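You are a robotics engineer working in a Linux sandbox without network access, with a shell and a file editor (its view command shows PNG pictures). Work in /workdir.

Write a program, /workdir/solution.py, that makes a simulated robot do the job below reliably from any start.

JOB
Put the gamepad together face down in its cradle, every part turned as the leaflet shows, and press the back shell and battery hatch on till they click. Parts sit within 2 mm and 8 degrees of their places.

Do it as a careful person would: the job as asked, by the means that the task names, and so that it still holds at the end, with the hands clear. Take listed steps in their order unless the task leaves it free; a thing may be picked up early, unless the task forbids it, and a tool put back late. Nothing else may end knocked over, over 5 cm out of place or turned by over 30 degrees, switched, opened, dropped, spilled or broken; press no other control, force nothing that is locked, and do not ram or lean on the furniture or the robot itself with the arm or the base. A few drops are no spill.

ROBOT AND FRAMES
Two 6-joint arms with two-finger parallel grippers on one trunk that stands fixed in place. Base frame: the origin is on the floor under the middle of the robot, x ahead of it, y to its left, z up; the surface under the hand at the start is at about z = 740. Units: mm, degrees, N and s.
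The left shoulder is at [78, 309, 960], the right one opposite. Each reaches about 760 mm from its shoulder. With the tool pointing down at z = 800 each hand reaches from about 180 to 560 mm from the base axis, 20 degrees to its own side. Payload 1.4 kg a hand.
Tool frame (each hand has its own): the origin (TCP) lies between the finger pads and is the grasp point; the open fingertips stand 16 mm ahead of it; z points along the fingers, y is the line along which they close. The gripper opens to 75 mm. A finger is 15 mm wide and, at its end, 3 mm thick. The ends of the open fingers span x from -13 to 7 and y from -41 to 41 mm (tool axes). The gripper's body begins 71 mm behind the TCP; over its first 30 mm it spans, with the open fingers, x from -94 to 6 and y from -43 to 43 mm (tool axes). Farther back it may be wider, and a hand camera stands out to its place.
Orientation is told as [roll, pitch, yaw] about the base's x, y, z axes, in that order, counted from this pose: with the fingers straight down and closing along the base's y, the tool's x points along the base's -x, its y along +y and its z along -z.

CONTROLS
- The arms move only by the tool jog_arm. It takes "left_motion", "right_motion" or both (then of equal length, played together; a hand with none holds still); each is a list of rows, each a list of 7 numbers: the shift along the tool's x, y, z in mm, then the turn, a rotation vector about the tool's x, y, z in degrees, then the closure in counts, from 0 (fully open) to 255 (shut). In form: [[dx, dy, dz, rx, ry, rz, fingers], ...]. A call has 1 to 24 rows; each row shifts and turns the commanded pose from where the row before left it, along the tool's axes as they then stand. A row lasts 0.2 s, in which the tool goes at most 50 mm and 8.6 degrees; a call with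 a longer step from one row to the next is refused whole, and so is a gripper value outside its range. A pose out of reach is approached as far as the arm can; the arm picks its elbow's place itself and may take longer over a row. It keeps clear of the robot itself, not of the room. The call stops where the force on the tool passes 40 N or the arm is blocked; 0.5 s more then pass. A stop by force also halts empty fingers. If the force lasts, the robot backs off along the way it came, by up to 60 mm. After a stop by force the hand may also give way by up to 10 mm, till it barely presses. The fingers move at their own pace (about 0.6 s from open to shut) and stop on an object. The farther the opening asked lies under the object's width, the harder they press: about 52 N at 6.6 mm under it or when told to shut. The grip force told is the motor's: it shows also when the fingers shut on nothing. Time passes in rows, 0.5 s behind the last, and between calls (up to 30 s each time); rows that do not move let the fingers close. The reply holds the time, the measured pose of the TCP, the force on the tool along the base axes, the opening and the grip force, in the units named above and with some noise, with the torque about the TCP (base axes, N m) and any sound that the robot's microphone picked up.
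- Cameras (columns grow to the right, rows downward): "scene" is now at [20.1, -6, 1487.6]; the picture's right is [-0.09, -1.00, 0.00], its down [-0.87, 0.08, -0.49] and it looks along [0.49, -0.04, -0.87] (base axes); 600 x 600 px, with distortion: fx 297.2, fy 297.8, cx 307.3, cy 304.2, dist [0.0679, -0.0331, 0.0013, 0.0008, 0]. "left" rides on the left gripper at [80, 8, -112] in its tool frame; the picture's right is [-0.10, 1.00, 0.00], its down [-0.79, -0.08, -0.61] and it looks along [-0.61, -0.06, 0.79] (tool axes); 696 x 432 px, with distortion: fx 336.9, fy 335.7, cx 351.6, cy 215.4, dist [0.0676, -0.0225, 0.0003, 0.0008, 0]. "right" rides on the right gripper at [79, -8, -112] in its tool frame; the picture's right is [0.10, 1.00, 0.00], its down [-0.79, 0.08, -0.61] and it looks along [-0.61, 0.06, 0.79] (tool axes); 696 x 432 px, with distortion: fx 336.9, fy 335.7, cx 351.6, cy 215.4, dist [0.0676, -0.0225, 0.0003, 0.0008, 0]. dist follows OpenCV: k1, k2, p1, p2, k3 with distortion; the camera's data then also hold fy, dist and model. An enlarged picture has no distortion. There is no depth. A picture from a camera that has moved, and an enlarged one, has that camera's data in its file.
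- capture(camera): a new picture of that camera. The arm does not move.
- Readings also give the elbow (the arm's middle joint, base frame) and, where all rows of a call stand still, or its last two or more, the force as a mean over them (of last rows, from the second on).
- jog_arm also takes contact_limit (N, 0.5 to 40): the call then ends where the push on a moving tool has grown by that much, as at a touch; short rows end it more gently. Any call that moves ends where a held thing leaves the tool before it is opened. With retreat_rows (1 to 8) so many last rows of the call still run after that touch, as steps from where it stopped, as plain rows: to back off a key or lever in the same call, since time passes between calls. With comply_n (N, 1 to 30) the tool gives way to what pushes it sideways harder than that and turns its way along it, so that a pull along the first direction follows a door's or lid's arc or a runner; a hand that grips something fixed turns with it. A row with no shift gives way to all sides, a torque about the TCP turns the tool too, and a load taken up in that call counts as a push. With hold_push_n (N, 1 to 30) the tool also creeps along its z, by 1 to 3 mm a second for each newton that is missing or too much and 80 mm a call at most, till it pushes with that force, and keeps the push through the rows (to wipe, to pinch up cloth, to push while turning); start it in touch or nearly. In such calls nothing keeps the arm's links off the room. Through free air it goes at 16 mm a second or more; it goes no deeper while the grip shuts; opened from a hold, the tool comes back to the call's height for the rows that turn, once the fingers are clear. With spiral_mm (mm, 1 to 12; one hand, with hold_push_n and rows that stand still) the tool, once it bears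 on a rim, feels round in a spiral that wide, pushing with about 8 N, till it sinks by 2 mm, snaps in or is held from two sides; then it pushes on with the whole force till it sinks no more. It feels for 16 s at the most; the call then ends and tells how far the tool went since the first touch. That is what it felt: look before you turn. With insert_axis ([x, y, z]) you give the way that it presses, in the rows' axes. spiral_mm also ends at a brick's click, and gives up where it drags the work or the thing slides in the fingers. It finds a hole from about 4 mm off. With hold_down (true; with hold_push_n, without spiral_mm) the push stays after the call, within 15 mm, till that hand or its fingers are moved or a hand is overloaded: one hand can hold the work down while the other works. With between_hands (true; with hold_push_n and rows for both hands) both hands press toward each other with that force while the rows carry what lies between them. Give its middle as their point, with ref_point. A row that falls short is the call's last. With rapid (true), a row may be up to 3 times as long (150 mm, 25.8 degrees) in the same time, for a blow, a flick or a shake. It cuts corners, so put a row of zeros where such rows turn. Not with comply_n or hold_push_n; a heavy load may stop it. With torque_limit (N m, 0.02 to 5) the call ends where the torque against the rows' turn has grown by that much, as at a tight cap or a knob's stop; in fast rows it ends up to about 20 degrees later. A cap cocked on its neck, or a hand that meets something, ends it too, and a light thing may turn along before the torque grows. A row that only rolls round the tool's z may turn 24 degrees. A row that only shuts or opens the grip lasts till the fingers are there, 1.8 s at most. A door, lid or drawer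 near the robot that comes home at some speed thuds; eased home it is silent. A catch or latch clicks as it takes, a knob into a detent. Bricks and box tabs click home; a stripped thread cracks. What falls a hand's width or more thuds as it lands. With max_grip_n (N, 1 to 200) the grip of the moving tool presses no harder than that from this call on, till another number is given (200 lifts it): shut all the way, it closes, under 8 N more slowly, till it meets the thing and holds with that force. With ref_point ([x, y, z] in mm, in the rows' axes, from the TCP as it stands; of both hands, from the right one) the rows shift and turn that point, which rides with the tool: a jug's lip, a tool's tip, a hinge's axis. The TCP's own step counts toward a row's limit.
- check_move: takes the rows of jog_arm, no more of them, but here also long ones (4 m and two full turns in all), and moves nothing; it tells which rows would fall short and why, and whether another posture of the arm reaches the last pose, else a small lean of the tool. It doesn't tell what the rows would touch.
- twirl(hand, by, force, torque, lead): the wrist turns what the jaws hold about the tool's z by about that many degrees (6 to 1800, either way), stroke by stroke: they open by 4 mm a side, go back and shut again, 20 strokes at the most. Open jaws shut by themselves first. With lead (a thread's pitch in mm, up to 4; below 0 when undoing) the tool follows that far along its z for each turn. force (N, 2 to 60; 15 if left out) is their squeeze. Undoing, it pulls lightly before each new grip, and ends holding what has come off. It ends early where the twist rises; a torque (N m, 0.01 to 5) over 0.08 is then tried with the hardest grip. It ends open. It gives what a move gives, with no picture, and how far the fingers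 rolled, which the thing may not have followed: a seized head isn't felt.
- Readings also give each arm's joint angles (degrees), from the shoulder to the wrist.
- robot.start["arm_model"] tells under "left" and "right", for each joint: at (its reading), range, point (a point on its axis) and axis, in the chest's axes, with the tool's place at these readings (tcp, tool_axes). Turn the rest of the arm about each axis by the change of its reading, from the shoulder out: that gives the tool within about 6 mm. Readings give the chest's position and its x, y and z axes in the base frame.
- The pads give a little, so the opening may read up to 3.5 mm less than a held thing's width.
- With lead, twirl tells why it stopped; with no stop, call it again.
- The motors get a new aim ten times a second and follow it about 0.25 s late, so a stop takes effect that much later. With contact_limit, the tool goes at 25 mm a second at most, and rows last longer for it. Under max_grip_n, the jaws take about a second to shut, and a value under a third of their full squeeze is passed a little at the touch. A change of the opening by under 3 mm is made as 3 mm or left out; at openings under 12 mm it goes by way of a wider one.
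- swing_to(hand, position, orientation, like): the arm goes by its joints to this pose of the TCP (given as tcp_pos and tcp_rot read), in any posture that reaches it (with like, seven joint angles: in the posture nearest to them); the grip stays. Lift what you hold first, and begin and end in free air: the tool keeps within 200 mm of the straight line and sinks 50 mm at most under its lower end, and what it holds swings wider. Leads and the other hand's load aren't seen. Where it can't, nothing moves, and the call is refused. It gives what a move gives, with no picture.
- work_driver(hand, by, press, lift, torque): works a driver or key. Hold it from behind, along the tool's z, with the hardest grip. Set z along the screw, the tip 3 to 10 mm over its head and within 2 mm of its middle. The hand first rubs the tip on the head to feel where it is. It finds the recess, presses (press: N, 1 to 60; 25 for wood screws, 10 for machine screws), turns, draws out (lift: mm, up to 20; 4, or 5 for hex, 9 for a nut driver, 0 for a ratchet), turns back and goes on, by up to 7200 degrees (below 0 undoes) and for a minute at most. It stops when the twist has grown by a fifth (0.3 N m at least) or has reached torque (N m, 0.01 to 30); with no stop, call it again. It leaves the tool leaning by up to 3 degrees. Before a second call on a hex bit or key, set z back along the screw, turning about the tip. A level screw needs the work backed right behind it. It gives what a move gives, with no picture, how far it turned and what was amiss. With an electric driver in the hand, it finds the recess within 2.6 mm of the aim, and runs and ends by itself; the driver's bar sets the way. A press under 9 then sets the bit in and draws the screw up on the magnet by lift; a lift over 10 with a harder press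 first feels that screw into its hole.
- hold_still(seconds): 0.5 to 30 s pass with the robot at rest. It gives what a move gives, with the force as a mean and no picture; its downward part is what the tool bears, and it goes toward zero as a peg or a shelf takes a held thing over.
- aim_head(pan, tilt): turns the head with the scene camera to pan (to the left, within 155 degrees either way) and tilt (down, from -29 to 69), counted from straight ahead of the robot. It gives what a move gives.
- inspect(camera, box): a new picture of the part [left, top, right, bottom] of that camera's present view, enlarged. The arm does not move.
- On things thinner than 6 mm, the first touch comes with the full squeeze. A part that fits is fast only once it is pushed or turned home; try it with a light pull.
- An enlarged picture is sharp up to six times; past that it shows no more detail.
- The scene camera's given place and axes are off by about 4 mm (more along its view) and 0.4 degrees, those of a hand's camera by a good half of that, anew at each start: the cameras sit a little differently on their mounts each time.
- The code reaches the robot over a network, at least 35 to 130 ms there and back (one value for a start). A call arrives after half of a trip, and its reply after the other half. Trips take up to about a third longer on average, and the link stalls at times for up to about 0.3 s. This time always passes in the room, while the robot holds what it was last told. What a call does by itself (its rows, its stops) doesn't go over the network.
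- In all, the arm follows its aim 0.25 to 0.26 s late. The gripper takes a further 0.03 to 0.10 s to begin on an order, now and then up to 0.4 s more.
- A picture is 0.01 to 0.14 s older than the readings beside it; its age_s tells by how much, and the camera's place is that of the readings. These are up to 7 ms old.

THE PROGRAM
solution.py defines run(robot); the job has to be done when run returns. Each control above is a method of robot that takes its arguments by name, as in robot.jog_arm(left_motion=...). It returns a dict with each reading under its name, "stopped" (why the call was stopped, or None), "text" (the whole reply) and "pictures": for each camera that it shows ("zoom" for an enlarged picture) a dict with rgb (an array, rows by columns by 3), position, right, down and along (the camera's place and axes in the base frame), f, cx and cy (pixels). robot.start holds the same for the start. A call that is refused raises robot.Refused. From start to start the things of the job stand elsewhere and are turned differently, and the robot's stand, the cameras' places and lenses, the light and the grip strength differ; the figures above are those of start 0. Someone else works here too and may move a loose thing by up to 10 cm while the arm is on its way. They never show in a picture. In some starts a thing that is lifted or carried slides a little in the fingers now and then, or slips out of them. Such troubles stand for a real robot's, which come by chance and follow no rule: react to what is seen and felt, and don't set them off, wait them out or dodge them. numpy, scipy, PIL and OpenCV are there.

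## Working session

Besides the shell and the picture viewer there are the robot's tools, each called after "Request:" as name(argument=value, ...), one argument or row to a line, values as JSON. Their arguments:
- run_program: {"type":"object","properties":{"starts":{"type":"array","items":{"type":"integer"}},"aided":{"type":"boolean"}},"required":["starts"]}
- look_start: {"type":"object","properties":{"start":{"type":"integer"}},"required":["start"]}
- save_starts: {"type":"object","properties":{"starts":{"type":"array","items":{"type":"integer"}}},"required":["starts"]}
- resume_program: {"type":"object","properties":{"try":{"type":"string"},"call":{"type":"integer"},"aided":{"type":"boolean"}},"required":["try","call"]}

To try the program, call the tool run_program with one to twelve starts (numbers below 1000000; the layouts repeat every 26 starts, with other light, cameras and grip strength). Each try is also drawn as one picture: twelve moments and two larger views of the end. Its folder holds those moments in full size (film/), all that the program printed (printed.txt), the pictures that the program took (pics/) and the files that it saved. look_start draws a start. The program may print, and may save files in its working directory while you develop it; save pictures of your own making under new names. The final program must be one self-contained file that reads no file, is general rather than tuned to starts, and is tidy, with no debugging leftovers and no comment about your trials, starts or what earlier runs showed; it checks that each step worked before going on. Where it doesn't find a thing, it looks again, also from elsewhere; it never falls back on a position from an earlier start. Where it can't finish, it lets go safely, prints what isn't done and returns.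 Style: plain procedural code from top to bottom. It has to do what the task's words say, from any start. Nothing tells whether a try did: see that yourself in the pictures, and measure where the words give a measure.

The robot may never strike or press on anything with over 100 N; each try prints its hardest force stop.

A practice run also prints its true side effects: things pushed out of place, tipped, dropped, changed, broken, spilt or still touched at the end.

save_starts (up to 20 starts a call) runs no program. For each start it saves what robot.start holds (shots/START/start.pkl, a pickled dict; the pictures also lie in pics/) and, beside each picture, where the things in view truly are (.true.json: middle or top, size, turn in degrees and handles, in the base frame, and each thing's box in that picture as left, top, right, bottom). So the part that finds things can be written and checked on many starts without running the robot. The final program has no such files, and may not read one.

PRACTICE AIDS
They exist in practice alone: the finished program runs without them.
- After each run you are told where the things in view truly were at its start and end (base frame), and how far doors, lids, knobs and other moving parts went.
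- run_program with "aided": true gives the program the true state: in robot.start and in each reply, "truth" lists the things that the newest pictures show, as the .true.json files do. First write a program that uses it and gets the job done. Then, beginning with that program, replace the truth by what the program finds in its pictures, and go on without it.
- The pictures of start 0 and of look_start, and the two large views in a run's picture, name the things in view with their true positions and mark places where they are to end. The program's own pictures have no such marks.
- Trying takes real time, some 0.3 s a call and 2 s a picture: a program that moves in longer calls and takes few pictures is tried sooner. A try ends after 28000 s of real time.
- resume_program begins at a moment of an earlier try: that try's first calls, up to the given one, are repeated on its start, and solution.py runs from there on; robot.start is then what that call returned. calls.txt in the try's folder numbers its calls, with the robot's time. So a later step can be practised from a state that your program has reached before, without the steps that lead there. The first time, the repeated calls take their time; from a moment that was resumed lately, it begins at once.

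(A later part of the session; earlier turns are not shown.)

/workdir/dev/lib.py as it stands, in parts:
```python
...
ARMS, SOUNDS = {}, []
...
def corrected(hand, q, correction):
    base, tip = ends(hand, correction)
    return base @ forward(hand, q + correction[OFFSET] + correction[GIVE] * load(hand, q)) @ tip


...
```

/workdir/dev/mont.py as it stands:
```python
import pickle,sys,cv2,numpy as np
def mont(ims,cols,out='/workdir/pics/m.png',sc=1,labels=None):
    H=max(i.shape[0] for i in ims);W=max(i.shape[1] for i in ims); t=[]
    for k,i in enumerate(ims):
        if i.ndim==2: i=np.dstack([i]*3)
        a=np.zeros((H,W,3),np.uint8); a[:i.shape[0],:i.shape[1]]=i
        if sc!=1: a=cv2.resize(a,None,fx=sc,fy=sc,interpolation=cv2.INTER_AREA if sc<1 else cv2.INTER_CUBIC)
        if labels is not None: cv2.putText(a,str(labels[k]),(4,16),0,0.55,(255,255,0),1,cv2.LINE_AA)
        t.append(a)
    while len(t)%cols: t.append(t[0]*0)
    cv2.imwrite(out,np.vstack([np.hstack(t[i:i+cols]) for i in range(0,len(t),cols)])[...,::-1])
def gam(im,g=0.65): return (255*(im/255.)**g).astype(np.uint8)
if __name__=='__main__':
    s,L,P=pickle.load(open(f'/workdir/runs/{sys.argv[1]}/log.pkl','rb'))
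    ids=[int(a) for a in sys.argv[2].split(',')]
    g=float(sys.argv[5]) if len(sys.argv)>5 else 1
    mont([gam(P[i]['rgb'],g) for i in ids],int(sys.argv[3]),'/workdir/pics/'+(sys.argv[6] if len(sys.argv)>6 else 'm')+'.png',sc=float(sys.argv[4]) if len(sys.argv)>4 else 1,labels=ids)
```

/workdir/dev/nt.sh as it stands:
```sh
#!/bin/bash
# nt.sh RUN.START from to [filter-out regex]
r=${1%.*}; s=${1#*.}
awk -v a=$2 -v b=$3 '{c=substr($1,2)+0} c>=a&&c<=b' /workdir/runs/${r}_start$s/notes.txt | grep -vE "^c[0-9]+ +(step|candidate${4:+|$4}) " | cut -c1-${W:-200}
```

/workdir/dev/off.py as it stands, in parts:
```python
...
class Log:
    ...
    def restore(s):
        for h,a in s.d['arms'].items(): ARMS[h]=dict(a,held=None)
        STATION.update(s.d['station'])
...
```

```bash
cd /workdir/dev; python3 mm.py 3 0.62 036.23:57,58,59,60,61,64,66,67,68,69,70,71; sed -n 160,208p ../runs/036_start23/calls.txt | cut -c1-200 | head -8; cat ../src/d1_hand.py ../src/d2_shell.py
```

```text
160 274.1 s jog_arm
161 276.0 s jog_arm
162 277.8 s jog_arm
163 277.9 s inspect
164 279.7 s jog_arm
165 281.6 s jog_arm
166 281.7 s inspect
167 287.3 s jog_arm
def finger(side):
    """A finger's pieces in the tool's frame, with its inner face at y = 0."""
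    tip = [(7, 0, 15.55), (7, 2.17, 16), (7, 2.98, 14.94), (-4.1, 0, 15.55), (-4.1, 2.17, 16), (-5.1, 2.98, 14.94)]
    knee = [(7, 0, -11.9), (7, 7.71, -11.9), (-28.35, 0, -11.9), (-28.35, 4, -11.9)]
    root = [(7, 0, -45.3), (7, 21.5, -45.3), (-70, 0, -45.3), (-70, 6, -45.3)]
    heel = [(7, 0, -66), (7, 30, -66), (-94, 0, -66), (-94, 8, -66)]
    return [np.array(piece) * [1, side, 1] for piece in (tip + knee, knee + root, root + heel)]


@functools.lru_cache(maxsize=500)
def gripper(opening):
    fingers = [solid(piece + [0, side * opening / 2, 0]) for side in (1, -1) for piece in finger(side)]
    model = shape(fingers + [prism(rectangle(-44, 0, 102, 90), -130, -64)])
    heights = model['edges'][:, [2, 5]]
    upright = (np.ptp(heights, axis=1) > 0.1) & (heights.min(1) > -46)
    model['edges'] = model['edges'][upright | (heights.min(1) > 14)]
    model['edges'][:, 12] = 0
    return model


def hand_points():
    """Points on the hand for clearance checks: close together on the fingertips, farther apart on the
    rest. The fourth column tells which way a point goes as the fingers open."""
    tips, rest = [], []
    for side in (1, -1):
        pieces = [solid(piece) for piece in finger(side)]
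        fine, coarse = surface(pieces[0], 2.2)[0], np.vstack([surface(piece, 11)[0] for piece in pieces])
        tips.append(np.insert(fine[fine[:, 2] > -6], 3, side, axis=1))
        rest.append(np.insert(coarse[coarse[:, 2] < -10], 3, side, axis=1))
    camera = carry(frame(spin(1, -37.6), (87, 0, -121)), block((0, 0, 0), (24, 40, 24)))
    for piece, spacing in ((block((-44, 0, -80), (102, 90, 30)), 25), (block((-44, 0, -150), (60, 60, 110)), 40),
                           (block((-80, 0, -60), (30, 90, 14)), 25), (block((40, 0, -120), (80, 24, 10)), 16), (camera, 14)):
        rest.append(np.insert(surface(solid(piece), spacing)[0], 3, 0, axis=1))
    return np.float32(np.vstack(tips)), np.float32(np.vstack(rest))


TIP_POINTS, BODY_POINTS = hand_points()
PINCH, SIGHT = np.array([2, 0, 12.5]), np.array([-0.53, 0, 0.848])


# The front shell's frame: x toward the shoulder buttons, y to the left, z up from its inner face.
HALF_OUTLINE = np.array([
    (32.1, 26), (32, 45), (31.9, 56), (29.8, 64), (27.4, 67.9), (23.4, 72.6), (18.4, 75.5), (10.7, 78.1), (2, 79.8),
    (-12, 81.3), (-24, 82.4), (-33, 82.9), (-42, 82.7), (-54, 81.5), (-60.6, 79.5), (-67.1, 75.3), (-69.8, 71.3),
    (-71.4, 64.5), (-71.1, 60), (-68.3, 53.4), (-64.5, 49.5), (-57, 45.5), (-50, 42.2), (-41, 38.2), (-37, 35),
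    (-34.1, 29.9), (-33.1, 22.5)])
OUTLINE = np.vstack([HALF_OUTLINE, HALF_OUTLINE[::-1] * [1, -1]])
BUTTON_HOLES = [(13, 46), (0, 59), (0, 33), (-13, 46)]
PINS = [(15, 61, 1.6, 12), (-15, 31, 1.6, 12), (10, 16, 1.6, 12), (27.5, 41, 1.6, 10), (-24.5, 30, 2, 18.4)]


def front_shell(walls=True):
    holes = [circle(x, y, 5.45) for x, y in BUTTON_HOLES + [(9, 0)]]
    holes += [rectangle(-6, 11, 5.5, 12.55), rectangle(-6, -11, 5.5, 12.55), cross(0, -46, 13.26, 4.58)]
    lines = [line(level(hole, 0)) for hole in holes] + [line(level(hole, -3), sunk=3) for hole in holes]
    lines += [line(level(circle(x, y, radius), 0)) for x, y in BUTTON_HOLES for radius in (6.77, 7.54)]
    solids, lip, inner = [], inset(OUTLINE, 2.43), inset(OUTLINE, 3.95)
    for i in range(len(OUTLINE)):
        k = [i, (i + 1) % len(OUTLINE)]
        if OUTLINE[k, 0].min() > 31 and OUTLINE[k, 1].prod() > 0:
            continue
        solids += [prism(np.vstack([OUTLINE[k], inner[k]]), -3, 9, drawn=False),
                   prism(np.vstack([lip[k], inner[k]]), 8, 11.45, drawn=False)]
        if walls:
            rims = ((OUTLINE, 9), (lip, 9), (lip, 11.45), (inner, 11.45), (inner, 0))
            lines += [line(level(rim[k], z), closed=False) for rim, z in rims]
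    for side in (1, -1):
        for x, y, radius, height in PINS:
            profile = [(radius, -0.5), (radius, height - 2), (0.6, height)]
            solids.append(solid(lathe(x, side * y, profile, 12), drawn=walls))
        a, b = rectangle(-43, side * 63, 18.7, 18.7), rectangle(-43, side * 63, 21.6, 21.6)
        solids += [prism(np.vstack([a[[i, i - 1]], b[[i, i - 1]]]), -0.5, 4, drawn=False) for i in range(4)]
        lines += [line(level(rim, z)) for rim, z in ((a, 0), (b, 0), (b, 4))]
    model = shape(solids, lines, holes)
    model['edges'] = model['edges'][model['edges'][:, [2, 5]].max(1) != -0.5]
    return model


SHELL, SHELL_HOLES = front_shell(), front_shell(walls=False)
```

View /workdir/pics/m.png

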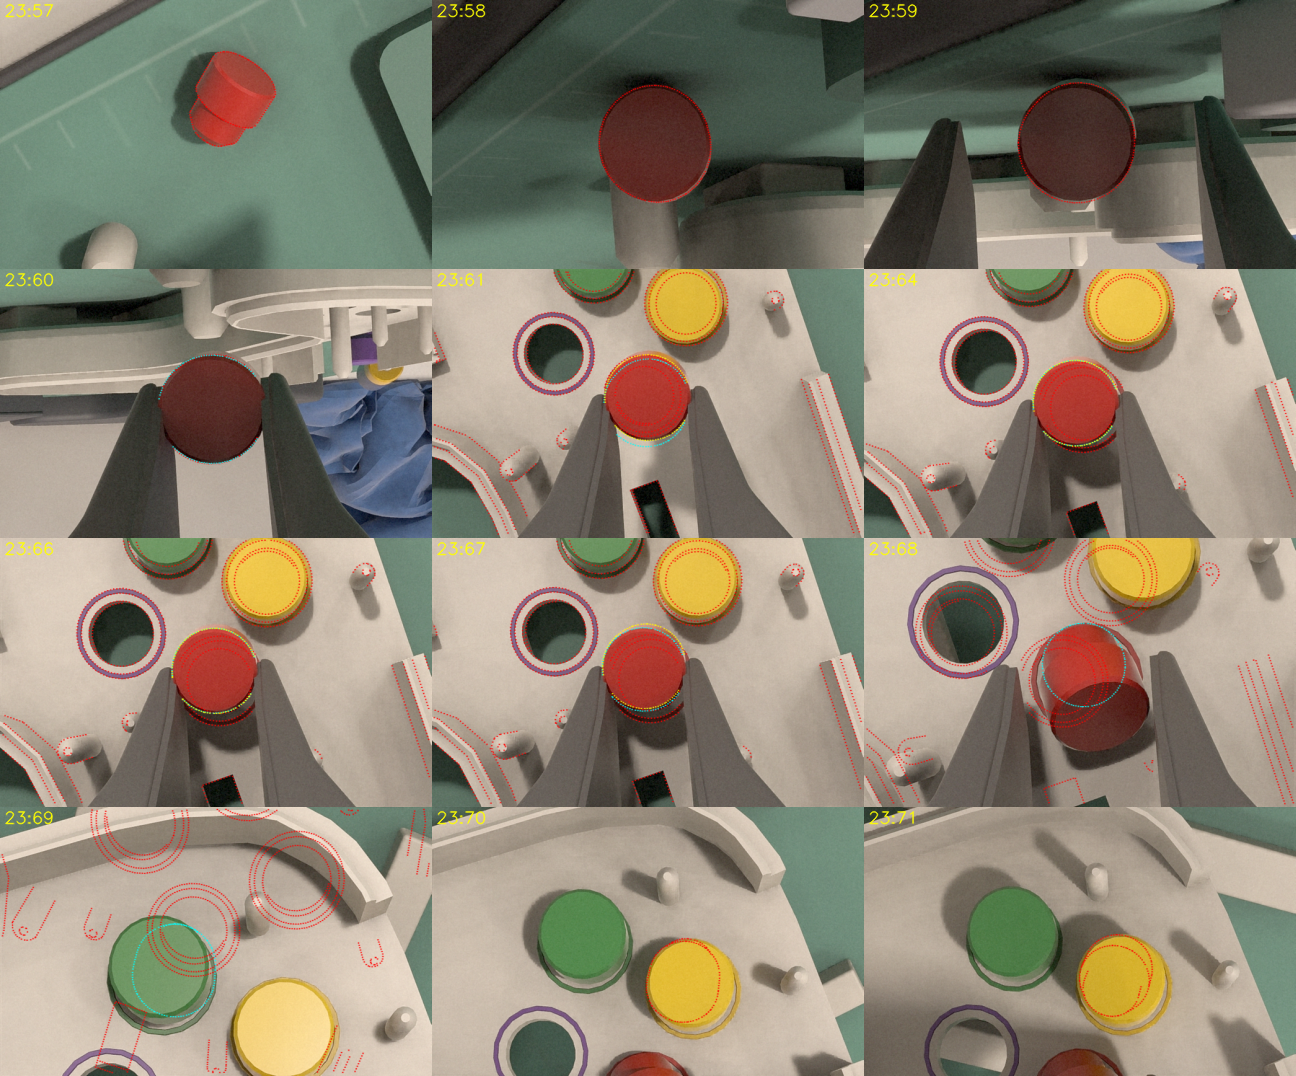

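```bash
cd /workdir/dev; cat hook.py | head -70; cat mv.py | head -30; grep -n "base" ../runs/036_start23/printed.txt | head -3
```

```text
# ---- development hook
import pickle, time, traceback
np.set_printoptions(precision=2, suppress=True, linewidth=220)
LOGF = open('notes.txt', 'w'); VIEWS = []; T0 = time.time(); NOTES = []; CALLS = [0]
def plain(view):
    v = {k: view[k] for k in ('camera', 'pose', 'f', 'size', 'centre', 'q', 'lash', 'opening', 'n', 'tool', 'call') if k in view}
    return v
def fmt(v):
    if isinstance(v, np.ndarray) and v.shape == (4, 4): return fmt(np.r_[v[:3, 3], rotvec(v[:3, :3])])
    if isinstance(v, np.ndarray): return '[' + ' '.join(f'{x:.2f}'.rstrip('0').rstrip('.') for x in v.ravel()) + ']'
    if isinstance(v, (float, np.floating)): return f'{v:.2f}'
    return str(v)
def note(*words, view=None, items=(), **kw):
    names = {id(m): n for n, m in MODEL_NAMES().items()}
    if view is not None and 'n' in view: NOTES.append((view['n'], words, [(names.get(id(m)), T) for m, T in items]))
    print(f"c{CALLS[0]}", *map(fmt, words), *([f"#{view['n']}"] if view is not None and 'n' in view else []), *[f'{k}={fmt(v)}' for k, v in kw.items()], flush=True, file=LOGF)
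def MODEL_NAMES():
    out = {'shell': SHELL, 'holes': SHELL_HOLES}
    for n, k in globals().get('KINDS', {}).items(): out[n] = k['model']
    return out
_snap = snap
def snap(robot, camera, *a, **kw):
    view = _snap(robot, camera, *a, **kw); view['n'] = len(VIEWS); view['call'] = CALLS[0]
    if camera in SIDE: view['tool'] = tool_pose(camera)
    VIEWS.append(plain(view)); return view
MOVES = []
_command = command
def command(robot, hand, aims, **kw):
    q0, a0 = ARMS[hand]['q'].copy(), inverse(hand, ARMS[hand]['aim'])
    ok = _command(robot, hand, aims, **kw); r = ARMS[hand]['reply']
    MOVES.append(dict(call=CALLS[0], hand=hand, q0=q0, a0=a0, aims=np.array(aims), q=ARMS[hand]['q'].copy(), motors=ARMS[hand]['motors'].copy(), force=r[hand + '_force'], moment=r[hand + '_moment'], joints=r[hand + '_joint angles'], t=r['t'], aim=ARMS[hand]['aim'].copy(), pose=read_pose(r, hand), opening=r[hand + '_grip_width'], tag=TAG[0]))
    return ok
TAG = ['']
class Counted:
    def __init__(self, robot): self._r = robot; self.start = robot.start; self.Refused = robot.Refused; self.truth = []; self.log = []
    def __getattr__(self, name):
        def call(**kw):
            r = getattr(self._r, name)(**kw); CALLS[0] += 1
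            if 'truth' in r: self.truth.append((CALLS[0], r['truth']))
            if r.get('stopped') or 'out of reach' in r.get('text', ''): note('STOPPED', r['stopped'], [l for l in r['text'].split('\n') if not l.startswith(('left_', 'right_', 'chest', 'head', 't:')) and 'allow a turn' not in l])
            elif name != 'inspect':
                extra = [l for l in r['text'].split('\n') if not l.startswith(('left_', 'right_', 'chest', 'head', 't:')) and 'allow a turn' not in l]
                if extra: note('TEXT', extra)
            return r
        return call
def checkpoint(name):
    strip = lambda p: p and {k: v for k, v in p.items() if k != 'kind'}
    pickle.dump(dict(call=CALLS[0], arms={h: dict(a, reply=None, held=strip(a['held'])) for h, a in ARMS.items()}, loose=[strip(p) for p in LOOSE], placed=[strip(p) for p in PLACED],
                     mistaken=MISTAKEN, lost=LOST, station={k: v for k, v in STATION.items() if k not in ('floor', 'fixed', 'lowest', 'cradle area')}), open(f'ck_{name}.pkl', 'wb'))
def restore():
    import base64
    if 'RESUME' not in globals(): return False
    d = pickle.loads(base64.b64decode(RESUME)); full = lambda p: p and dict(p, kind=KINDS[p['name']])
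    for h, a in d['arms'].items(): ARMS[h] = dict(a, held=full(a['held']))
    STATION.update(d['station']); map_station(); LOOSE[:] = map(full, d['loose']); PLACED[:] = map(full, d['placed']); MISTAKEN[:] = d['mistaken']; CALLS[0] = d['call']
    LOST.update(d.get('lost', ()))
    for p in LOOSE + PLACED: p.setdefault('handled', 'width' in p); p.setdefault('misses', 0); p.setdefault('eye', STATION['head'][:3, 3])
    return True
_run = run
def run(robot):
    robot = Counted(robot)
    try: _run(robot)
    except Exception: traceback.print_exc(file=__import__('sys').stdout)
    finally:
        print('real', round(time.time() - T0), 'cpu', round(time.process_time()))
        pickle.dump(dict(moves=MOVES, views=VIEWS, notes=NOTES, truth=robot.truth, arms={h: {k: v for k, v in a.items() if k not in ('reply', 'held')} for h, a in ARMS.items()},
                         station={k: v for k, v in STATION.items() if k not in ('floor', 'fixed', 'lowest', 'cradle area')}), open('log.pkl', 'wb'))
from off import *
r,s=sys.argv[1].split('.'); L=Log(f'{r}_start{s}'); L.restore()
for m in L.d['moves']:
    if int(sys.argv[2])<=m['call']<=int(sys.argv[3]):
        h=m['hand']; T=corrected(h,m['q'],ARMS[h]['correction'])
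        print(m['call'],len(m['aims']),'aim-q0',m['aims'][-1]-m['q0'],'moved',m['q']-m['q0'],'p',T[:3,3].round(1),'F',np.round(m['force']))
```

```bash
cd /workdir/dev; cat > /tmp/q.py <<'E'
from off import *
r,s=sys.argv[1].split('.'); L=Log(f'{r}_start{s}'); L.restore()
for m in L.d['moves']:
    if int(sys.argv[2])<=m['call']<=int(sys.argv[3]):
        h=m['hand']; T=corrected(h,m['q'],ARMS[h]['correction'])
        print(m['call'],h,len(m['aims']),'open',m['opening'],'p',T[:3,3].round(1),'F',np.round(m['force']))
E
cp /tmp/q.py mo.py; python3 mo.py 036.23 190 212; W=200 ./nt.sh 036.23 199 210 'step|flat'; W=230 ./nt.sh 036.14 126 160 'step|flat|base'
```

```text
190 left 4 open 12.0 p [474.4  95.5 777. ] F [ 7. -6. -0.]
192 left 4 open 12.0 p [474.   95.9 777.4] F [ 5. -3. -1.]
193 left 4 open 12.0 p [473.9  95.9 777.4] F [ 4. -4. -1.]
194 left 4 open 12.0 p [473.8  96.  777.2] F [ 4. -4. -1.]
195 left 4 open 12.0 p [473.7  95.8 777.3] F [ 5. -4. -1.]
196 left 4 open 12.0 p [473.6  95.8 777.3] F [ 4. -4.  0.]
197 left 4 open 12.0 p [473.6  95.8 778.2] F [ 6. -5. -2.]
198 left 4 open 12.0 p [473.5  95.9 776.5] F [-2.  3.  3.]
200 left 2 open 15.9 p [473.7  95.8 777. ] F [-0.  1.  0.]
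201 left 7 open 15.9 p [473.1  96.  803.8] F [-0. -2. -4.]
202 left 1 open 17.1 p [475.1  94.1 810.3] F [ 1. -1. -2.]
204 left 13 open 17.1 p [485.2  91.9 822.9] F [ 5. -3. -2.]
205 left 1 open 17.1 p [486.   91.6 824.2] F [10. -8. -1.]
207 left 12 open 17.4 p [479.3  99.4 827.2] F [ 9. -5. -1.]
208 left 1 open 17.4 p [479.3  99.2 827.3] F [ 8. -4. -1.]
210 left 13 open 17.4 p [484.9 108.  826.6] F [-1. -1.  2.]
211 left 1 open 17.4 p [484.4 108.2 826.3] F [-6.  1. -0.]
c199 base #67 support=0.71 off=[-0.47 0.3 0.09 -0.01 0.06 0.37] total=[0.02 -0.03 0.09 -0.01 0.06 0.72]
c199 held #67 score=0.60 off=[0.03 0.03 -0.03 -0.02 0.12 -0.01] free=0.63 slid=[1.09 0.15 0.36 0.12 7.05 0.06]
c199 observed [-0.18 1.32 5.01 -0.57 -1.23 0.58]
c203 base #68 support=0.24 off=[-2.83 0.14 0.13 0.01 -0.01 0.07] total=[-2.8 0.12 0.13 0.01 -0.01 0.79]
c203 SEAT red button #68 score=0.32 off=[1.44 1.21 0 -0.04 0.03 -0.03] free=0.33 free_off=[2 1.3 3.96 3.55 -3.34 -4.03]
c206 base #69 support=0.18 off=[-3.94 1.01 -0.55 -0.03 0.01 0.1] total=[-3.92 0.98 -0.55 -0.03 0.01 0.82]
c206 SEAT red button #69 score=0.09 off=[-5.08 -5 0.01 0.05 -0.08 0.02] free=0.12 free_off=[-5.74 -4.23 4.2 -3.93 6.8 2.74]
c206 NOT DONE
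c209   tumbled score=0.12 other=0.13
c209 examine red button #70 score=0.12 off=[7.52 3.53 3.54 0.07 -5.93 -136.98] T=[478.64 106.96 766.83 3.31 -3.92 1.09] up=[0.07 0.06 1]
c126 SEAT green button #49 score=0.60 off=[0.14 0.1 0 0.02 -0.04 0.02] free=0.75 free_off=[1.04 0.57 4.12 3.11 -1.95 2.66]
c126 SEATED
c126 STEP red button
c129 examine red button #50 score=0.50 off=[-2.23 -2.42 -0.02 -179.09 -11.77 0.71] T=[222.61 215.09 747.05 -0.01 0.01 0.59] up=[-0 -0 1]
c129 plan red button left True cost=1.99 pick=1.09 lift=1.12 width=13.20 q=[-37.19 18.57 143.21 24.42 87.88 37.67] lean=[4.99 -0.01]
c130 STOPPED None ["left hand out of reach, approached as far as the arm can: row 19 (row 19: the arm would meet the robot's body; short by 9.0 mm and 0.0 degrees)"]
c130 TROUBLE the arm was stopped
c138   tumbled score=0.42 other=0.42
c138 examine red button #51 score=0.42 off=[-0.56 -1.97 -0 -0 -0.01 10.19] T=[222.06 213.12 747.05 -0.01 -0 10.78] up=[0 -0 1]
c140 examine red button #52 score=0.54 off=[-0.3 2.14 0.05 0.71 0.42 -8.46] T=[221.76 215.27 747.1 0.73 0.35 2.31] up=[-0.01 0.01 1]
c140 plan red button left True cost=1.95 pick=1.05 lift=1.12 width=13.20 q=[-37.2 19.33 142.37 25.32 87.63 35.92] lean=[5.8 -0.13]
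c141 STOPPED None ["left hand out of reach, approached as far as the arm can: row 20 (row 20: the arm would meet the robot's body; short by 10.0 mm and 0.0 degrees)"]
c141 TROUBLE the arm was stopped
c148   tumbled score=0.48 other=0.50
c148 examine red button #53 score=0.48 off=[0.65 -0.25 -0.05 -0.73 -0.38 2.92] T=[222.41 215.01 747.05 -0.01 0 5.23] up=[-0 -0 1]
c148 plan red button left True cost=1.99 pick=0.91 lift=1.61 width=13.20 q=[-38.18 23.18 138.29 29.25 85.68 31.8] lean=[9.99 -0.01]
c149 STOPPED None ["left hand out of reach, approached as far as the arm can: row 18 (row 18: the arm would meet the robot's body; short by 4.0 mm and 0.0 degrees)"]
c149 TROUBLE the arm was stopped
c157   tumbled score=0.49 other=0.49
c157 examine red button #54 score=0.49 off=[-0.32 -1.79 0.05 -0.2 0.87 12.22] T=[222.09 213.22 747.1 -0.17 0.89 17.46] up=[-0.02 -0 1]
c157 plan red button left True cost=2.15 pick=1.25 lift=1.12 width=13.20 q=[-36.69 19.21 142.19 25.38 88.7 36.37] lean=[4.97 -0.9]
c159 STOPPED None ["left hand out of reach, approached as far as the arm can: row 6 (row 6: the arm would meet the robot's body; short by 5.0 mm and 0.0 degrees)"]
c159 TROUBLE the arm was stopped
```

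```bash
cd /workdir/dev; W=215 ./nt.sh 036.24 463 670 'step|flat|base|sink|candidate'
```

```text
c463 SEAT direction pad #132 score=0.77 off=[-0.34 -0.38 0.01 -0.07 -0.08 0.01] free=0.77 free_off=[-0.39 -0.34 0.07 -0.07 -0.1 6.84]
c463 SEATED
c463 STEP shoulder button
c465 examine shoulder button #133 score=0.74 off=[-1.83 -2.01 -0.03 0.95 0.8 0.44] T=[649.13 38.91 756.64 0.95 0.35 144.79] up=[0.01 0.01 1]
c465 plan shoulder button left False cost=23.43 pick=8.26 lift=0.12 width=26.00 q=[-21.48 73.49 46.59 18.8 99.26 7.39] lean=[-44.39 -0.46]
c471 examine shoulder button #134 score=0.60 off=[0.15 4 -0.14 0.09 -0.62 0.75] T=[649.29 42.91 756.5 0.2 -0.01 145.55] up=[0 0 1]
c471 plan shoulder button left False cost=22.43 pick=7.26 lift=0.12 width=26.00 q=[-21.3 72.27 49.42 16.61 98.64 7.18] lean=[-44.86 -0.04]
c479 before closing #135 off=[0.48 -0.19 -1.71 -0.35 0.56 0.61] gap=39.10
c480 closed 25.90 26.00 force=8.50
c482 held #136 score=0.52 off=[-0 0.01 1.28 -0.29 0.85 0.46] free=0.46 slid=[2.49 1.07 -3.57 -0.86 12.11 0.12]
c482 NOT DONE
c482 put down cost=15.76 pose=[433.42 -8.72 756.48 -0 -0 -135] lift=1.00 tilt=0
c485 held #137 score=0.40 off=[0.63 0.19 0.67 0.16 -2.22 -0.22] free=0.64 slid=[-4.01 -0.28 4.7 0.87 10.77 -1.24]
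c493 examine shoulder button #138 score=0.68 off=[4.42 2.36 -9.9 -2.62 3.73 0.76] T=[438.39 -6.42 756.48 0.09 -0.01 -134.42] up=[-0 0 1]
c493 plan shoulder button right True cost=7.24 pick=2.73 lift=1.36 width=11.80 q=[52.42 61.46 68.31 49.79 111.96 -84.72] lean=[25.03 -0.06]
c498 examine shoulder button #139 score=0.59 off=[-3.35 1.13 -0.01 -0.02 0.06 0.17] T=[435.04 -5.29 756.47 0.01 -0 -134.25] up=[-0 0 1]
c498 plan shoulder button right True cost=6.63 pick=2.12 lift=1.36 width=11.80 q=[52.82 61.19 68.83 49.69 111.91 -84.47] lean=[25.01 -0]
c511 before closing #140 off=[-0.52 -1.59 0.28 -0.62 0.63 1.77] gap=23.80
c512 closed 11.50 11.80 force=20.90
c514 held #141 score=0.63 off=[1.22 0.06 -0.88 -0.17 0.12 -0.13] free=0.63 slid=[1.38 0.06 -1.15 -0.36 0.04 -0.28]
c514 insert shoulder button cost=4.72 lift=1.03 q=[21.47 68.11 53.55 44.91 64.12 111.42] slant=7.15
c518 held #142 score=0.74 off=[0.93 0.13 -0.74 -0.4 -1.42 -0.07] free=0.75 slid=[1.31 0.11 -1.26 -0.72 -0.84 -0.2]
c518 observed [2.66 -0.33 20.79 -1.62 -0.35 -0.15]
c520 held #143 score=0.71 off=[0.89 0.14 -0.67 -0.43 -1.42 -0.06] free=0.72 slid=[1.13 0.13 -1.12 -0.71 -1.65 -0.15]
c520 observed [3.49 -2.05 13.71 0.06 -0.58 -0.09]
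c523 held #144 score=0.72 off=[0.9 0.15 -0.72 -0.5 -1.44 -0.03] free=0.73 slid=[1.23 0.14 -1.15 -0.85 -0.87 -0.17]
c523 observed [6.2 1.8 21.81 1.21 -1.06 0.01]
c528 dipped [-2.31 -1.44 5.66 0.49 1.41 -0.47]
c530 held #145 score=0.68 off=[0.83 0.16 -0.59 -0.52 -1.35 -0.03] free=0.69 slid=[1.09 0.13 -1.11 -0.81 -1.7 0.07]
c530 observed [-0.21 -0.66 2.03 0.82 1.45 -0.42]
c534 SEAT shoulder button #146 score=0.81 off=[-0.5 -0.14 0.01 -0.02 -0.09 -3.48] free=0.82 free_off=[-0.29 -0.08 0.38 0.46 -2.16 -3.47]
c534 SEATED
c534 STEP shoulder button
c538 examine shoulder button #147 score=0.70 off=[1.02 1.24 -0.11 0.65 -0.31 0.05] T=[521.23 184.09 756.48 0.07 -0.04 100.51] up=[0 0 1]
c538 plan shoulder button left False cost=10.74 pick=2.05 lift=0.00 width=26.00 q=[-15.24 60.76 61.52 56 97.95 62.12] lean=[-9.93 -0.02]
c541 examine shoulder button #148 score=0.53 off=[0.54 -0.43 0 -0.06 -0.02 -0.17] T=[521.78 183.66 756.48 0.01 -0 100.34] up=[0 0 1]
c541 plan shoulder button left False cost=10.21 pick=1.53 lift=0.00 width=26.00 q=[-15.26 60.89 61.27 56.11 98.01 62.28] lean=[-9.99 -0]
c547 before closing #149 off=[-0.54 0.26 -0.29 0.14 0.47 0.5] gap=38.60
c548 closed 25.70 26.00 force=11.20
c550 held #150 score=0.62 off=[0.74 0.06 0.5 -0.31 0.58 0.33] free=0.47 slid=[1.62 -0.03 -0.82 -0.57 -5.4 0.23]
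c550 NOT DONE
c550 put down cost=8.62 pose=[433.42 -8.72 756.48 -0 -0 -135] lift=0.30 tilt=0
c553 held #151 score=0.68 off=[1.1 0.07 -0.08 -0.25 0.21 0.35] free=0.56 slid=[1.03 0.08 -0.02 -0.47 6.59 0.27]
c560 examine shoulder button #152 score=0.70 off=[0.34 -0.39 -0.44 -0.5 0.12 0.19] T=[432.55 -9.01 756.48 0.02 -0.04 -134.89] up=[-0 0 1]
c560 plan shoulder button right True cost=2.95 pick=1.35 lift=0.00 width=11.80 q=[51.21 58.61 71.63 48.34 107.05 -85.79] lean=[20.04 -0]
c565 examine shoulder button #153 score=0.55 off=[-2.75 0.97 -0.01 0.01 0.01 0.22] T=[429.8 -8.04 756.47 0.01 -0.02 -134.67] up=[-0 0 1]
c565 plan shoulder button right True cost=3.60 pick=1.99 lift=0.00 width=11.80 q=[51.55 58.31 72.22 48.09 107.03 -85.66] lean=[20.02 -0]
c571 before closing #154 off=[-1.4 -1.51 -1.01 -0.07 -0.26 0.01] gap=25.20
c572 closed 11.50 11.80 force=23.50
c574 held #155 score=0.55 off=[-0.29 0.04 0.62 -0.61 -0.86 0.08] free=0.43 slid=[-0.62 -0.06 -1.08 -0.96 -16.89 0.81]
c574 insert shoulder button cost=1.60 lift=0.00 q=[13.62 63.16 61.8 46.67 66.63 102.13] slant=10.92
c578 held #156 score=0.68 off=[-0.24 0.07 0.53 -0.6 -0.73 0.03] free=0.69 slid=[-0.36 0.12 0.7 -0.92 -0.94 -0.18]
c578 observed [4.71 -1.08 21.31 0.16 -0.56 0.01]
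c580 held #157 score=0.70 off=[-0.24 0.08 0.53 -0.61 -0.71 0.03] free=0.65 slid=[-0.66 0.15 0.99 -0.83 -1.96 -0.17]
c580 observed [3.11 0.61 15.33 0.15 -0.4 -0.15]
c586 held #158 score=0.71 off=[-0.23 0.07 0.5 -0.59 -0.7 0.03] free=0.69 slid=[-0.36 0.08 0.64 -0.8 -1.04 0.09]
c586 observed [4.3 1 18.66 0.23 -0.5 -0.3]
c589 dipped [0.6 -0.1 9.2 -0.03 0.67 -0.79]
c593 held #159 score=0.66 off=[-0.23 0.07 0.5 -0.53 -0.67 0.05] free=0.66 slid=[-0.28 0.07 0.58 -0.66 -0.78 0.09]
c593 observed [4.82 1.2 4.67 0.51 0.13 -0.7]
c597 SEAT shoulder button #160 score=0.22 off=[-0.47 2.23 -0 -0.05 -0.05 0.31] free=0.30 free_off=[-0.44 3.02 4.45 -1.11 -0.82 0.26]
c599 SEAT shoulder button #161 score=0.32 off=[5.74 0.51 0.05 -0.15 0.02 -2.29] free=0.34 free_off=[7.51 0.48 -1.46 -0.24 -10.85 -2.44]
c599 NOT DONE
c601 examine shoulder button #162 score=0.58 off=[5.33 -0.34 -7.32 138.49 -5 -114.59] T=[562.15 -74.72 755.82 -126.48 1.92 126.32] up=[-1 -0 -0]
c601 plan shoulder button right False cost=23.14 pick=4.50 lift=4.10 width=26.00 q=[27.93 52.7 81.48 11.46 104.32 23.03] lean=[-35.08 0]
c604 examine shoulder button #163 score=0.65 off=[-0.11 -0.93 0.02 -0 -0.02 -0.07] T=[562.04 -75.66 755.84 -126.47 2 126.26] up=[-1 0 -0]
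c604 plan shoulder button right False cost=22.68 pick=4.04 lift=4.08 width=26.00 q=[27.85 52.59 81.71 11.33 104.33 23.01] lean=[-35.09 -0]
c617 before closing #164 off=[0.18 0.11 1.09 -0.05 -0.16 0.65] gap=32.90
c618 closed 25.20 26.00 force=8.30
c620 held #165 score=0.55 off=[1.7 -0.06 0.1 0.09 -0.09 0.12] free=0.56 slid=[1.8 -0.11 -0.08 0.5 -0.09 0.37]
c620 NOT DONE
c620 put down cost=18.70 pose=[433.47 -18.72 756.48 3.93 14.65 -29.86] lift=1.04 tilt=-15
c623 held #166 score=0.65 off=[2.23 -0.09 1.02 0.12 0.04 0.07] free=0.65 slid=[2.32 -0.14 0.87 0.55 0.07 0.28]
c632 examine shoulder button #167 score=0.68 off=[-1.35 -2.82 -0.47 -7.86 -12.66 -0.18] T=[433.37 -19.87 756.48 -0.01 0.01 -29.67] up=[-0 -0 1]
c632 plan shoulder button right True cost=6.38 pick=2.01 lift=0.00 width=11.80 q=[36.57 45.25 90.92 21.75 79.7 -24.58] lean=[-19.99 0.01]
c635 examine shoulder button #168 score=0.65 off=[1.43 0.38 0.01 0.06 -0.01 -0.06] T=[434.8 -19.48 756.49 0.06 0.01 -29.73] up=[-0 0 1]
c635 plan shoulder button right True cost=5.97 pick=1.60 lift=0.00 width=11.80 q=[36.48 45.48 90.51 21.89 79.65 -24.59] lean=[-20.05 0.03]
c643 before closing #169 off=[-0.97 -0.97 -0.82 0.02 0.02 0.03] gap=24.00
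c644 closed 11.50 11.80 force=19.30
c646 held #170 score=0.46 off=[0.53 -0.1 0.04 0.44 0.05 -0.53] free=0.38 slid=[0.59 -0.82 0.07 0.41 0.14 1.93]
c646 insert shoulder button cost=4.77 lift=0.00 q=[22.86 67.97 44.62 55.96 69.05 -67.81] slant=52.06
c648 held #171 score=0.57 off=[0.35 -0.12 0.38 0.44 -0.1 -0.44] free=0.59 slid=[0.36 -0.18 0.34 1.21 -0.07 -0.68]
c648 observed [-1.03 -1.24 20.11 0.42 0.51 0.06]
c650 held #172 score=0.56 off=[0.33 -0.12 0.36 0.4 0.22 -0.53] free=0.48 slid=[-0.77 -0.12 -0.78 -0.14 10.88 -0.66]
c650 observed [-0.48 -2.46 11.49 -1.17 -0.68 -0.18]
c656 held #173 score=0.56 off=[0.38 -0.12 0.3 0.42 0.35 -0.46] free=0.57 slid=[0.44 -0.18 0.18 1.04 0.4 -0.65]
c656 observed [-1.31 -0.54 10.3 -0.58 -0.06 -1.28]
c662 dipped [-0.2 0.15 7.4 -0.55 -0.15 0.49]
c664 held #174 score=0.52 off=[0.34 -0.05 0.3 0.07 0.37 -0.07] free=0.53 slid=[0.51 -0.14 0.04 0.76 0.46 -0.39]
c664 observed [-0.43 0.18 -1.09 -0.72 0.59 0.3]
c668 SEAT shoulder button #175 score=0.63 off=[-0.87 0.46 0 0.17 0.33 0.19] free=0.65 free_off=[-0.96 0.39 0.05 0.25 1.44 0.31]
c668 SEATED
c670 SEAT yellow button #176 score=0.34 off=[-0.11 -0.32 -0 -0.02 -0 0.01] free=0.40 free_off=[-3.4 -2.64 3.92 0.44 -1.36 3.75]
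c670 REVIEWED yellow button
```

```bash
cd /workdir/dev; W=215 ./nt.sh 036.24 747 892 'step|flat|base|sink|candidate'
```

```text
c747 SEAT large pad #202 score=0.66 off=[0.38 0.23 0.05 0.01 -0.31 -0.41] free=0.66 free_off=[0.08 0.26 0.24 0.03 -0.24 -0.4]
c747 SEATED
c747 STEP small pad
c749 examine small pad #203 score=0.78 off=[1.87 1.22 -0.15 0.61 -0.36 0.25] T=[659.35 162.16 759.53 -0 -0.1 -7.76] up=[0 0 1]
c749 plan small pad left False cost=29.00 pick=5.80 lift=0.00 width=42.00 q=[-13.45 66.76 57.39 18.25 85.63 -6.44] lean=[-40.1 0]
c752 examine small pad #204 score=0.71 off=[-2.84 1.21 -0.03 0.09 0.17 0.09] T=[656.51 163.37 759.5 0.07 0.07 -7.68] up=[-0 0 1]
c752 plan small pad left False cost=27.34 pick=4.15 lift=0.00 width=42.00 q=[-13.42 66.04 58.75 17.79 85.56 -6.45] lean=[-39.92 0.07]
c755 examine small pad #205 score=0.69 off=[0.32 -0.19 -0.01 -0.03 0.01 -0.06] T=[656.83 163.18 759.49 0.04 0.08 -7.74] up=[-0 0 1]
c755 plan small pad left False cost=27.53 pick=4.34 lift=0.00 width=42.00 q=[-13.41 66.15 58.53 17.91 85.63 -6.42] lean=[-39.91 0.04]
c760 before closing #206 off=[0.91 -0.15 0.76 -0.04 -0.14 -0.02] gap=54.00
c761 closed 41.50 42.00 force=7.20
c763 held #207 score=0.38 off=[-2.87 -0.02 -0.64 -0.95 -2.57 1.43] free=0.38 slid=[6.99 -2.29 3.13 -0.31 19.88 2.08]
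c763 NOT DONE
c763 put down cost=19.24 pose=[433.51 -28.72 752.5 0 0 0] lift=6.15 tilt=0
c765 held #208 score=0.48 off=[-2.57 0.01 0.02 -1.19 -0.06 1.31] free=0.32 slid=[-8.47 0.81 -3.21 -1.11 2.68 1.43]
c773 examine small pad #209 score=0.79 off=[0.1 -1.98 -5.41 -0.05 -2.71 0.68] T=[432.07 -30.75 752.48 -0.04 0.03 0.88] up=[-0 -0 1]
c773 plan small pad right True cost=8.72 pick=4.71 lift=2.70 width=29.00 q=[36.19 49.13 83.67 34.59 75.33 -55.91] lean=[-14.96 0.03]
c776 examine small pad #210 score=0.82 off=[0.46 -0.98 -0.06 -0.19 -0.03 -0.03] T=[432.53 -31.73 752.42 -0.23 0 0.85] up=[-0 -0 1]
c776 plan small pad right True cost=8.32 pick=4.30 lift=2.70 width=29.00 q=[36.13 49.17 83.59 34.73 75.49 -55.97] lean=[-14.77 0.01]
c782 before closing #211 off=[-2.15 -1.99 -2.06 -0.44 0.25 0.21] gap=42.00
c783 closed 28.30 29.00 force=8.50
c785 held #212 score=0.54 off=[-0.98 -0.09 1.15 0.31 -0.18 -0.19] free=0.55 slid=[-1.09 -0.08 1.33 0.37 -0.27 -0.2]
c785 insert small pad cost=4.00 lift=0.00 q=[29.79 66.71 45.55 56.78 75.07 -60.65] slant=46.39
c787 held #213 score=0.55 off=[-0.94 -0.11 1.12 0.28 -0.14 -0.21] free=0.55 slid=[-1.09 -0.09 1.37 0.32 -0.26 -0.22]
c787 observed [-2.73 -3.96 14.78 -0.42 0.75 -0.1]
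c789 held #214 score=0.54 off=[-0.98 -0.1 1.09 0.5 -0.21 -0.19] free=0.54 slid=[-1.15 -0.09 1.35 0.57 -0.35 -0.23]
c789 observed [-2.4 -0.65 5.71 0.21 -0.45 -0.08]
c793 held #215 score=0.54 off=[-0.96 -0.1 1.04 0.46 -0.19 -0.21] free=0.55 slid=[-1.13 -0.08 1.32 0.59 -0.34 -0.23]
c793 observed [-1.72 -1.25 5.55 0.16 -0.7 0.86]
c799 dipped [-3.64 -1.94 4.57 -0.13 0.05 0.25]
c803 held #216 score=0.48 off=[-1.15 -0.05 0.53 2.09 -0.28 -0.67] free=0.49 slid=[-1.26 -0.06 0.71 2.71 -0.39 -0.67]
c803 observed [-5.26 -2.13 4.57 -0.12 -1.69 0.36]
c803 BLOCKED
c806 held #217 score=0.49 off=[-1.29 -0.06 0.47 2.63 -0.41 -0.81] free=0.52 slid=[-1.34 -0.09 0.56 3.58 -0.5 -0.85]
c806 observed [-1.87 -4.21 5.25 0.29 -0.85 0.09]
c811 held #218 score=0.49 off=[-1.25 -0.05 0.45 2.51 -0.42 -0.84] free=0.52 slid=[-1.3 -0.08 0.53 3.56 -0.42 -0.89]
c811 observed [-0.24 -0.83 8.9 1.55 -0.79 0.17]
c817 dipped [-0.84 -0.55 4.78 1.22 -0.06 -0.18]
c821 held #219 score=0.49 off=[-1.24 -0.04 0.41 2.71 0.59 -0.89] free=0.52 slid=[-1.27 -0.08 0.44 3.56 0.56 -0.95]
c821 observed [-4.05 0.18 1.61 -0.12 -0.14 -0.06]
c825 SEAT small pad #220 score=0.32 off=[-3.89 1.75 0.02 0.1 -0.14 -0.25] free=0.36 free_off=[-3.96 2.97 0.05 5.54 1.91 -0.54]
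c828 SEAT small pad #221 score=0.31 off=[-1 -1.52 -0 0.05 0.05 -0.27] free=0.64 free_off=[-3.54 -1.59 2.79 -0.4 -13.32 -0.39]
c828 NOT DONE
c830 examine small pad #222 score=0.69 off=[-1.55 -0.71 -0.34 0.23 0.2 0.11] T=[515.02 -36.97 771.88 -0.06 -13.25 -1.08] up=[0.23 0 0.97]
c830 plan small pad right True cost=8.19 pick=5.17 lift=0.00 width=29.00 q=[23 46.83 91.21 20.13 78.9 111.54] lean=[14.65 13.25]
c834 examine small pad #223 score=0.65 off=[3.15 -0.55 -1.29 -0.11 -0.15 -0.2] T=[518.17 -37.52 770.59 -0.2 -13.4 -1.26] up=[0.23 -0 0.97]
c834 plan small pad right True cost=7.68 pick=4.66 lift=0.61 width=29.00 q=[22.86 47.37 90.52 20.19 79.07 111.54] lean=[14.53 13.4]
c843 before closing #224 off=[1.66 0.81 1.58 0.37 0.86 -1.74] gap=34.80
c844 closed 4.80 29.00 force=7.40
c847 TROUBLE the fingers did not close on the small pad
c853   tumbled score=0.18 other=0.48
c853 examine small pad #225 score=0.48 off=[-15.77 -9.56 11.28 -65.86 -63.55 51.04] T=[502.4 -47.07 781.86 -60.29 -75.09 58.74] up=[0.23 -0.97 -0.01]
c853 TROUBLE no grasp reaches the small pad
c857   tumbled score=0.21 other=0.61
c857 examine small pad #226 score=0.61 off=[3.35 11.97 -8.41 0.9 111.88 140.93] T=[505.75 -35.11 773.45 126.56 -1.27 126.78] up=[1 0 0]
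c857 plan small pad right False cost=68.82 pick=4.94 lift=1.86 width=42.00 q=[30.31 67.18 43.96 57 92.58 28.93] lean=[-10.1 -0.03]
c860 examine small pad #227 score=0.45 off=[-0.18 0.37 -0.88 0.05 0.02 0.02] T=[505.57 -34.74 772.57 126.63 -1.3 126.79] up=[1 -0 0]
c860 plan small pad right False cost=68.98 pick=5.09 lift=2.01 width=42.00 q=[30.33 67.23 44.06 56.84 92.52 28.94] lean=[-10.07 0.02]
c865 before closing #228 off=[-0.24 0.21 -1.43 0.14 -0 -0.22] gap=48.00
c866 closed 41.80 42.00 force=7.00
c868 held #229 score=0.42 off=[0.33 -0.03 0.02 -0.09 0.76 -0.51] free=0.42 slid=[0.31 -0.02 0.06 -0.25 0.78 -0.63]
c868 NOT DONE
c868 put down cost=47.38 pose=[444.19 -188.67 752.5 58.09 -15.56 140.38] lift=9.86 tilt=45
c871 held #230 score=0.30 off=[0.36 -0.06 -0.03 -0.04 0.75 -0.46] free=0.30 slid=[0.34 -0.07 0 -0.2 0.76 -0.59]
c877 examine small pad #231 score=0.76 off=[-6.8 1.09 -10.01 144.53 -81.32 -69.17] T=[436.18 -186.46 752.5 45.4 174.18 -0.01] up=[-0 -0 -1]
c877 TROUBLE no grasp reaches the small pad
c882 examine small pad #232 score=0.71 off=[0.2 1.56 0.05 0.08 0.03 0.18] T=[436.38 -184.91 752.55 -45.11 -174.21 -0.11] up=[0 0 -1]
c882 TROUBLE no grasp reaches the small pad
c887 examine small pad #233 score=0.76 off=[3.15 -2.09 0.01 -0.18 -0.08 -0.34] T=[439.54 -187 752.56 45.62 174.04 -0.14] up=[-0 -0 -1]
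c887 TROUBLE no grasp reaches the small pad
c891 examine small pad #234 score=0.76 off=[-4.12 0.62 -0.05 0.09 0.04 0.18] T=[435.42 -186.38 752.5 45.37 174.18 -0.02] up=[-0 -0 -1]
c891 TROUBLE no grasp reaches the small pad
```

```bash
cd /workdir/dev; W=215 ./nt.sh 036.24 786 823 'flat|base|candidate|held'; python3 mv.py 036.24 786 823 | cut -c1-220
```

```text
c787 observed [-2.73 -3.96 14.78 -0.42 0.75 -0.1]
c789 observed [-2.4 -0.65 5.71 0.21 -0.45 -0.08]
c793 observed [-1.72 -1.25 5.55 0.16 -0.7 0.86]
c799 dipped [-3.64 -1.94 4.57 -0.13 0.05 0.25]
c799   sink 4.57
c800   sink 4.25
c801   sink 3.41
c803 observed [-5.26 -2.13 4.57 -0.12 -1.69 0.36]
c803 BLOCKED
c806 observed [-1.87 -4.21 5.25 0.29 -0.85 0.09]
c811 observed [-0.24 -0.83 8.9 1.55 -0.79 0.17]
c817 dipped [-0.84 -0.55 4.78 1.22 -0.06 -0.18]
c817   sink 4.78
c818   sink 3.88
c819   sink 3.66
c821 observed [-4.05 0.18 1.61 -0.12 -0.14 -0.06]
786 14 aim-q0 [-6.94 21.05  1.44 -1.64 -1.34 -4.98] moved [-6.5  19.35  2.3  -1.54 -0.68 -4.49] p [516.2 -43.3 796.1] F [-7. -3.  2.]
788 6 aim-q0 [ 0.85 -1.85  1.4  -2.92 -0.01  0.88] moved [ 0.34 -0.21  1.45 -2.61  0.    0.31] p [517.4 -40.6 789.2] F [12.  5. -1.]
790 4 aim-q0 [ 0.08 -0.15 -0.2  -0.96  0.9  -0.  ] moved [ 0.    0.54 -0.87  0.11  0.11  0.  ] p [517.9 -40.8 787.8] F [10.  5.  1.]
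791 4 aim-q0 [ 0.04 -0.15 -0.2   0.09  0.07 -0.84] moved [ 0.   -0.36  0.78 -0.46  0.    0.  ] p [517.2 -41.2 787.5] F [-6. -4. -0.]
792 4 aim-q0 [ 0.1  -0.15 -0.2   0.09 -0.03 -1.41] moved [ 0.    0.17 -0.48  0.38 -0.04 -0.81] p [518.  -41.  788.2] F [5. 3. 1.]
794 4 aim-q0 [-0.08 -0.15 -0.2  -0.98  0.01  1.33] moved [ 0.    0.54 -1.03 -0.1   0.    0.56] p [519.2 -40.1 787.3] F [ 5.  2. -0.]
795 4 aim-q0 [ 0.1  -0.15 -0.2   0.87  0.06  0.16] moved [ 0.   -0.15  0.48 -0.29  0.    0.  ] p [518.6 -40.5 786.5] F [-5. -2. -1.]
796 4 aim-q0 [ 0.1  -0.15 -0.2   1.29 -0.07  0.15] moved [ 0.    0.13 -0.29  0.16  0.    0.  ] p [518.9 -40.3 786.7] F [ 6.  3. -0.]
797 4 aim-q0 [ 0.1  -0.15 -0.2   1.3  -0.07  0.16] moved [ 0.   -0.03  0.07 -0.03  0.    0.  ] p [518.8 -40.3 786.7] F [6. 4. 0.]
798 4 aim-q0 [ 0.11 -0.15 -0.2   1.51 -0.07  0.16] moved [ 0.    0.07 -0.47  1.65 -0.05  0.  ] p [514.6 -42.7 787.9] F [ 5.  3. -0.]
799 5 aim-q0 [ 0.14  1.81 -0.2   0.09 -0.09  0.11] moved [ 0.    0.04  0.29 -0.36  0.    0.07] p [514.5 -42.7 786.3] F [3. 0. 4.]
800 5 aim-q0 [ 0.15  1.97  0.83 -1.17 -0.07  0.16] moved [ 0.   -0.07  0.22 -0.24  0.    0.02] p [514.6 -42.6 786. ] F [7. 4. 7.]
801 5 aim-q0 [ 0.14  2.23  0.92 -1.44 -0.03  0.16] moved [ 0.   -0.15  0.48 -0.45  0.    0.  ] p [514.6 -42.7 785.1] F [6. 4. 8.]
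802 5 aim-q0 [ 0.12  2.53  0.7  -1.41 -0.09  0.08] moved [ 0.    0.12 -0.1  -0.03  0.    0.  ] p [514.8 -42.5 784.5] F [ 6.  3. 10.]
804 5 aim-q0 [ 0.01 -2.34 -1.88  2.3  -0.01 -0.  ] moved [ 0.   -0.95 -1.51  1.97  0.    0.  ] p [514.5 -42.6 798.4] F [11.  5. -0.]
805 6 aim-q0 [-1.02 -1.98  1.55 -1.91 -1.7   0.15] moved [-0.46 -0.24  1.45 -1.5  -0.97  0.  ] p [519.1 -41.5 787.9] F [ 1.  1. -2.]
807 4 aim-q0 [-0.18 -0.15 -0.22 -1.22 -1.54 -0.  ] moved [ 0.    0.5  -0.86 -0.03 -0.11  0.  ] p [520.4 -41.9 787. ] F [12.  5.  2.]
808 4 aim-q0 [ 0.   -0.15 -0.22 -1.33 -1.92  0.15] moved [ 0.   -0.16  0.2  -0.85 -1.18  0.01] p [521.3 -37.4 787.7] F [-3. -2. -0.]
809 4 aim-q0 [ 0.02 -0.15 -0.22  1.04  1.14  0.16] moved [ 0.    0.09 -0.02  0.74  0.45  0.05] p [519.1 -40.2 786.8] F [7. 3. 1.]
810 4 aim-q0 [ 0.05 -0.15 -0.22 -0.62  0.07  0.16] moved [ 0.   -0.26 -0.27 -0.01  0.    0.  ] p [520.8 -39.1 790.3] F [-6. -3. -0.]
812 4 aim-q0 [ 0.   -0.15 -0.22 -0.84 -0.89 -0.  ] moved [ 0.    0.76  0.   -1.04  0.    0.02] p [520.9 -39.2 783.1] F [8. 4. 0.]
813 4 aim-q0 [ 0.1  -0.15 -0.22  1.14 -1.02  0.16] moved [ 0.   -0.09  0.23  0.01 -0.04  0.05] p [520.1 -39.6 782.8] F [-3. -2. -1.]
814 4 aim-q0 [ 0.21 -0.15 -0.22  1.36 -0.09  1.45] moved [ 0.03  0.19 -0.32  0.17  0.    0.31] p [519.9 -39.2 782.6] F [ 1.  0. -0.]
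815 4 aim-q0 [ 0.22 -0.15 -0.22  1.48  0.01  0.16] moved [ 0.   -0.3  -0.41  1.88  0.    0.  ] p [515.4 -41.7 786.9] F [-8. -5.  0.]
816 4 aim-q0 [ 0.21 -0.15 -0.22 -1.5  -0.04  0.08] moved [ 0.   -0.06 -0.37 -0.53  0.    0.  ] p [518.9 -39.6 789. ] F [-8. -4. -0.]
817 6 aim-q0 [ 0.17  2.06 -0.22  0.08  0.01  0.14] moved [ 0.    1.13 -1.43  0.89  0.    0.01] p [518.5 -39.9 785.5] F [2. 2. 4.]
818 5 aim-q0 [ 0.19  1.7   1.67 -1.43 -0.07  0.16] moved [ 0.01 -0.07  0.33 -0.25  0.    0.  ] p [518.3 -40.  784.6] F [-1. -0.  4.]
819 5 aim-q0 [ 0.22  1.89  1.73 -1.69 -0.08  0.09] moved [ 0.    0.07 -0.08 -0.08  0.    0.  ] p [518.7 -39.8 784.4] F [9. 3. 8.]
820 5 aim-q0 [ 0.21  1.95  2.13 -2.07 -0.03  0.12] moved [ 0.03 -0.07  0.21 -0.15  0.    0.  ] p [518.4 -39.6 784.1] F [ 1. -0.  8.]
822 2 aim-q0 [ 0.19  2.69  0.49 -1.3  -0.02  0.16] moved [ 0.    1.18 -0.43 -0.86  0.    0.01] p [518.5 -39.7 775.1] F [-3. -2.  3.]
823 7 aim-q0 [ 0.21 -2.8  -5.54  6.4   0.06  0.16] moved [ 0.   -1.23 -4.79  5.45  0.07  0.  ] p [520.2 -38.5 806.9] F [ 5.  3. -2.]
```

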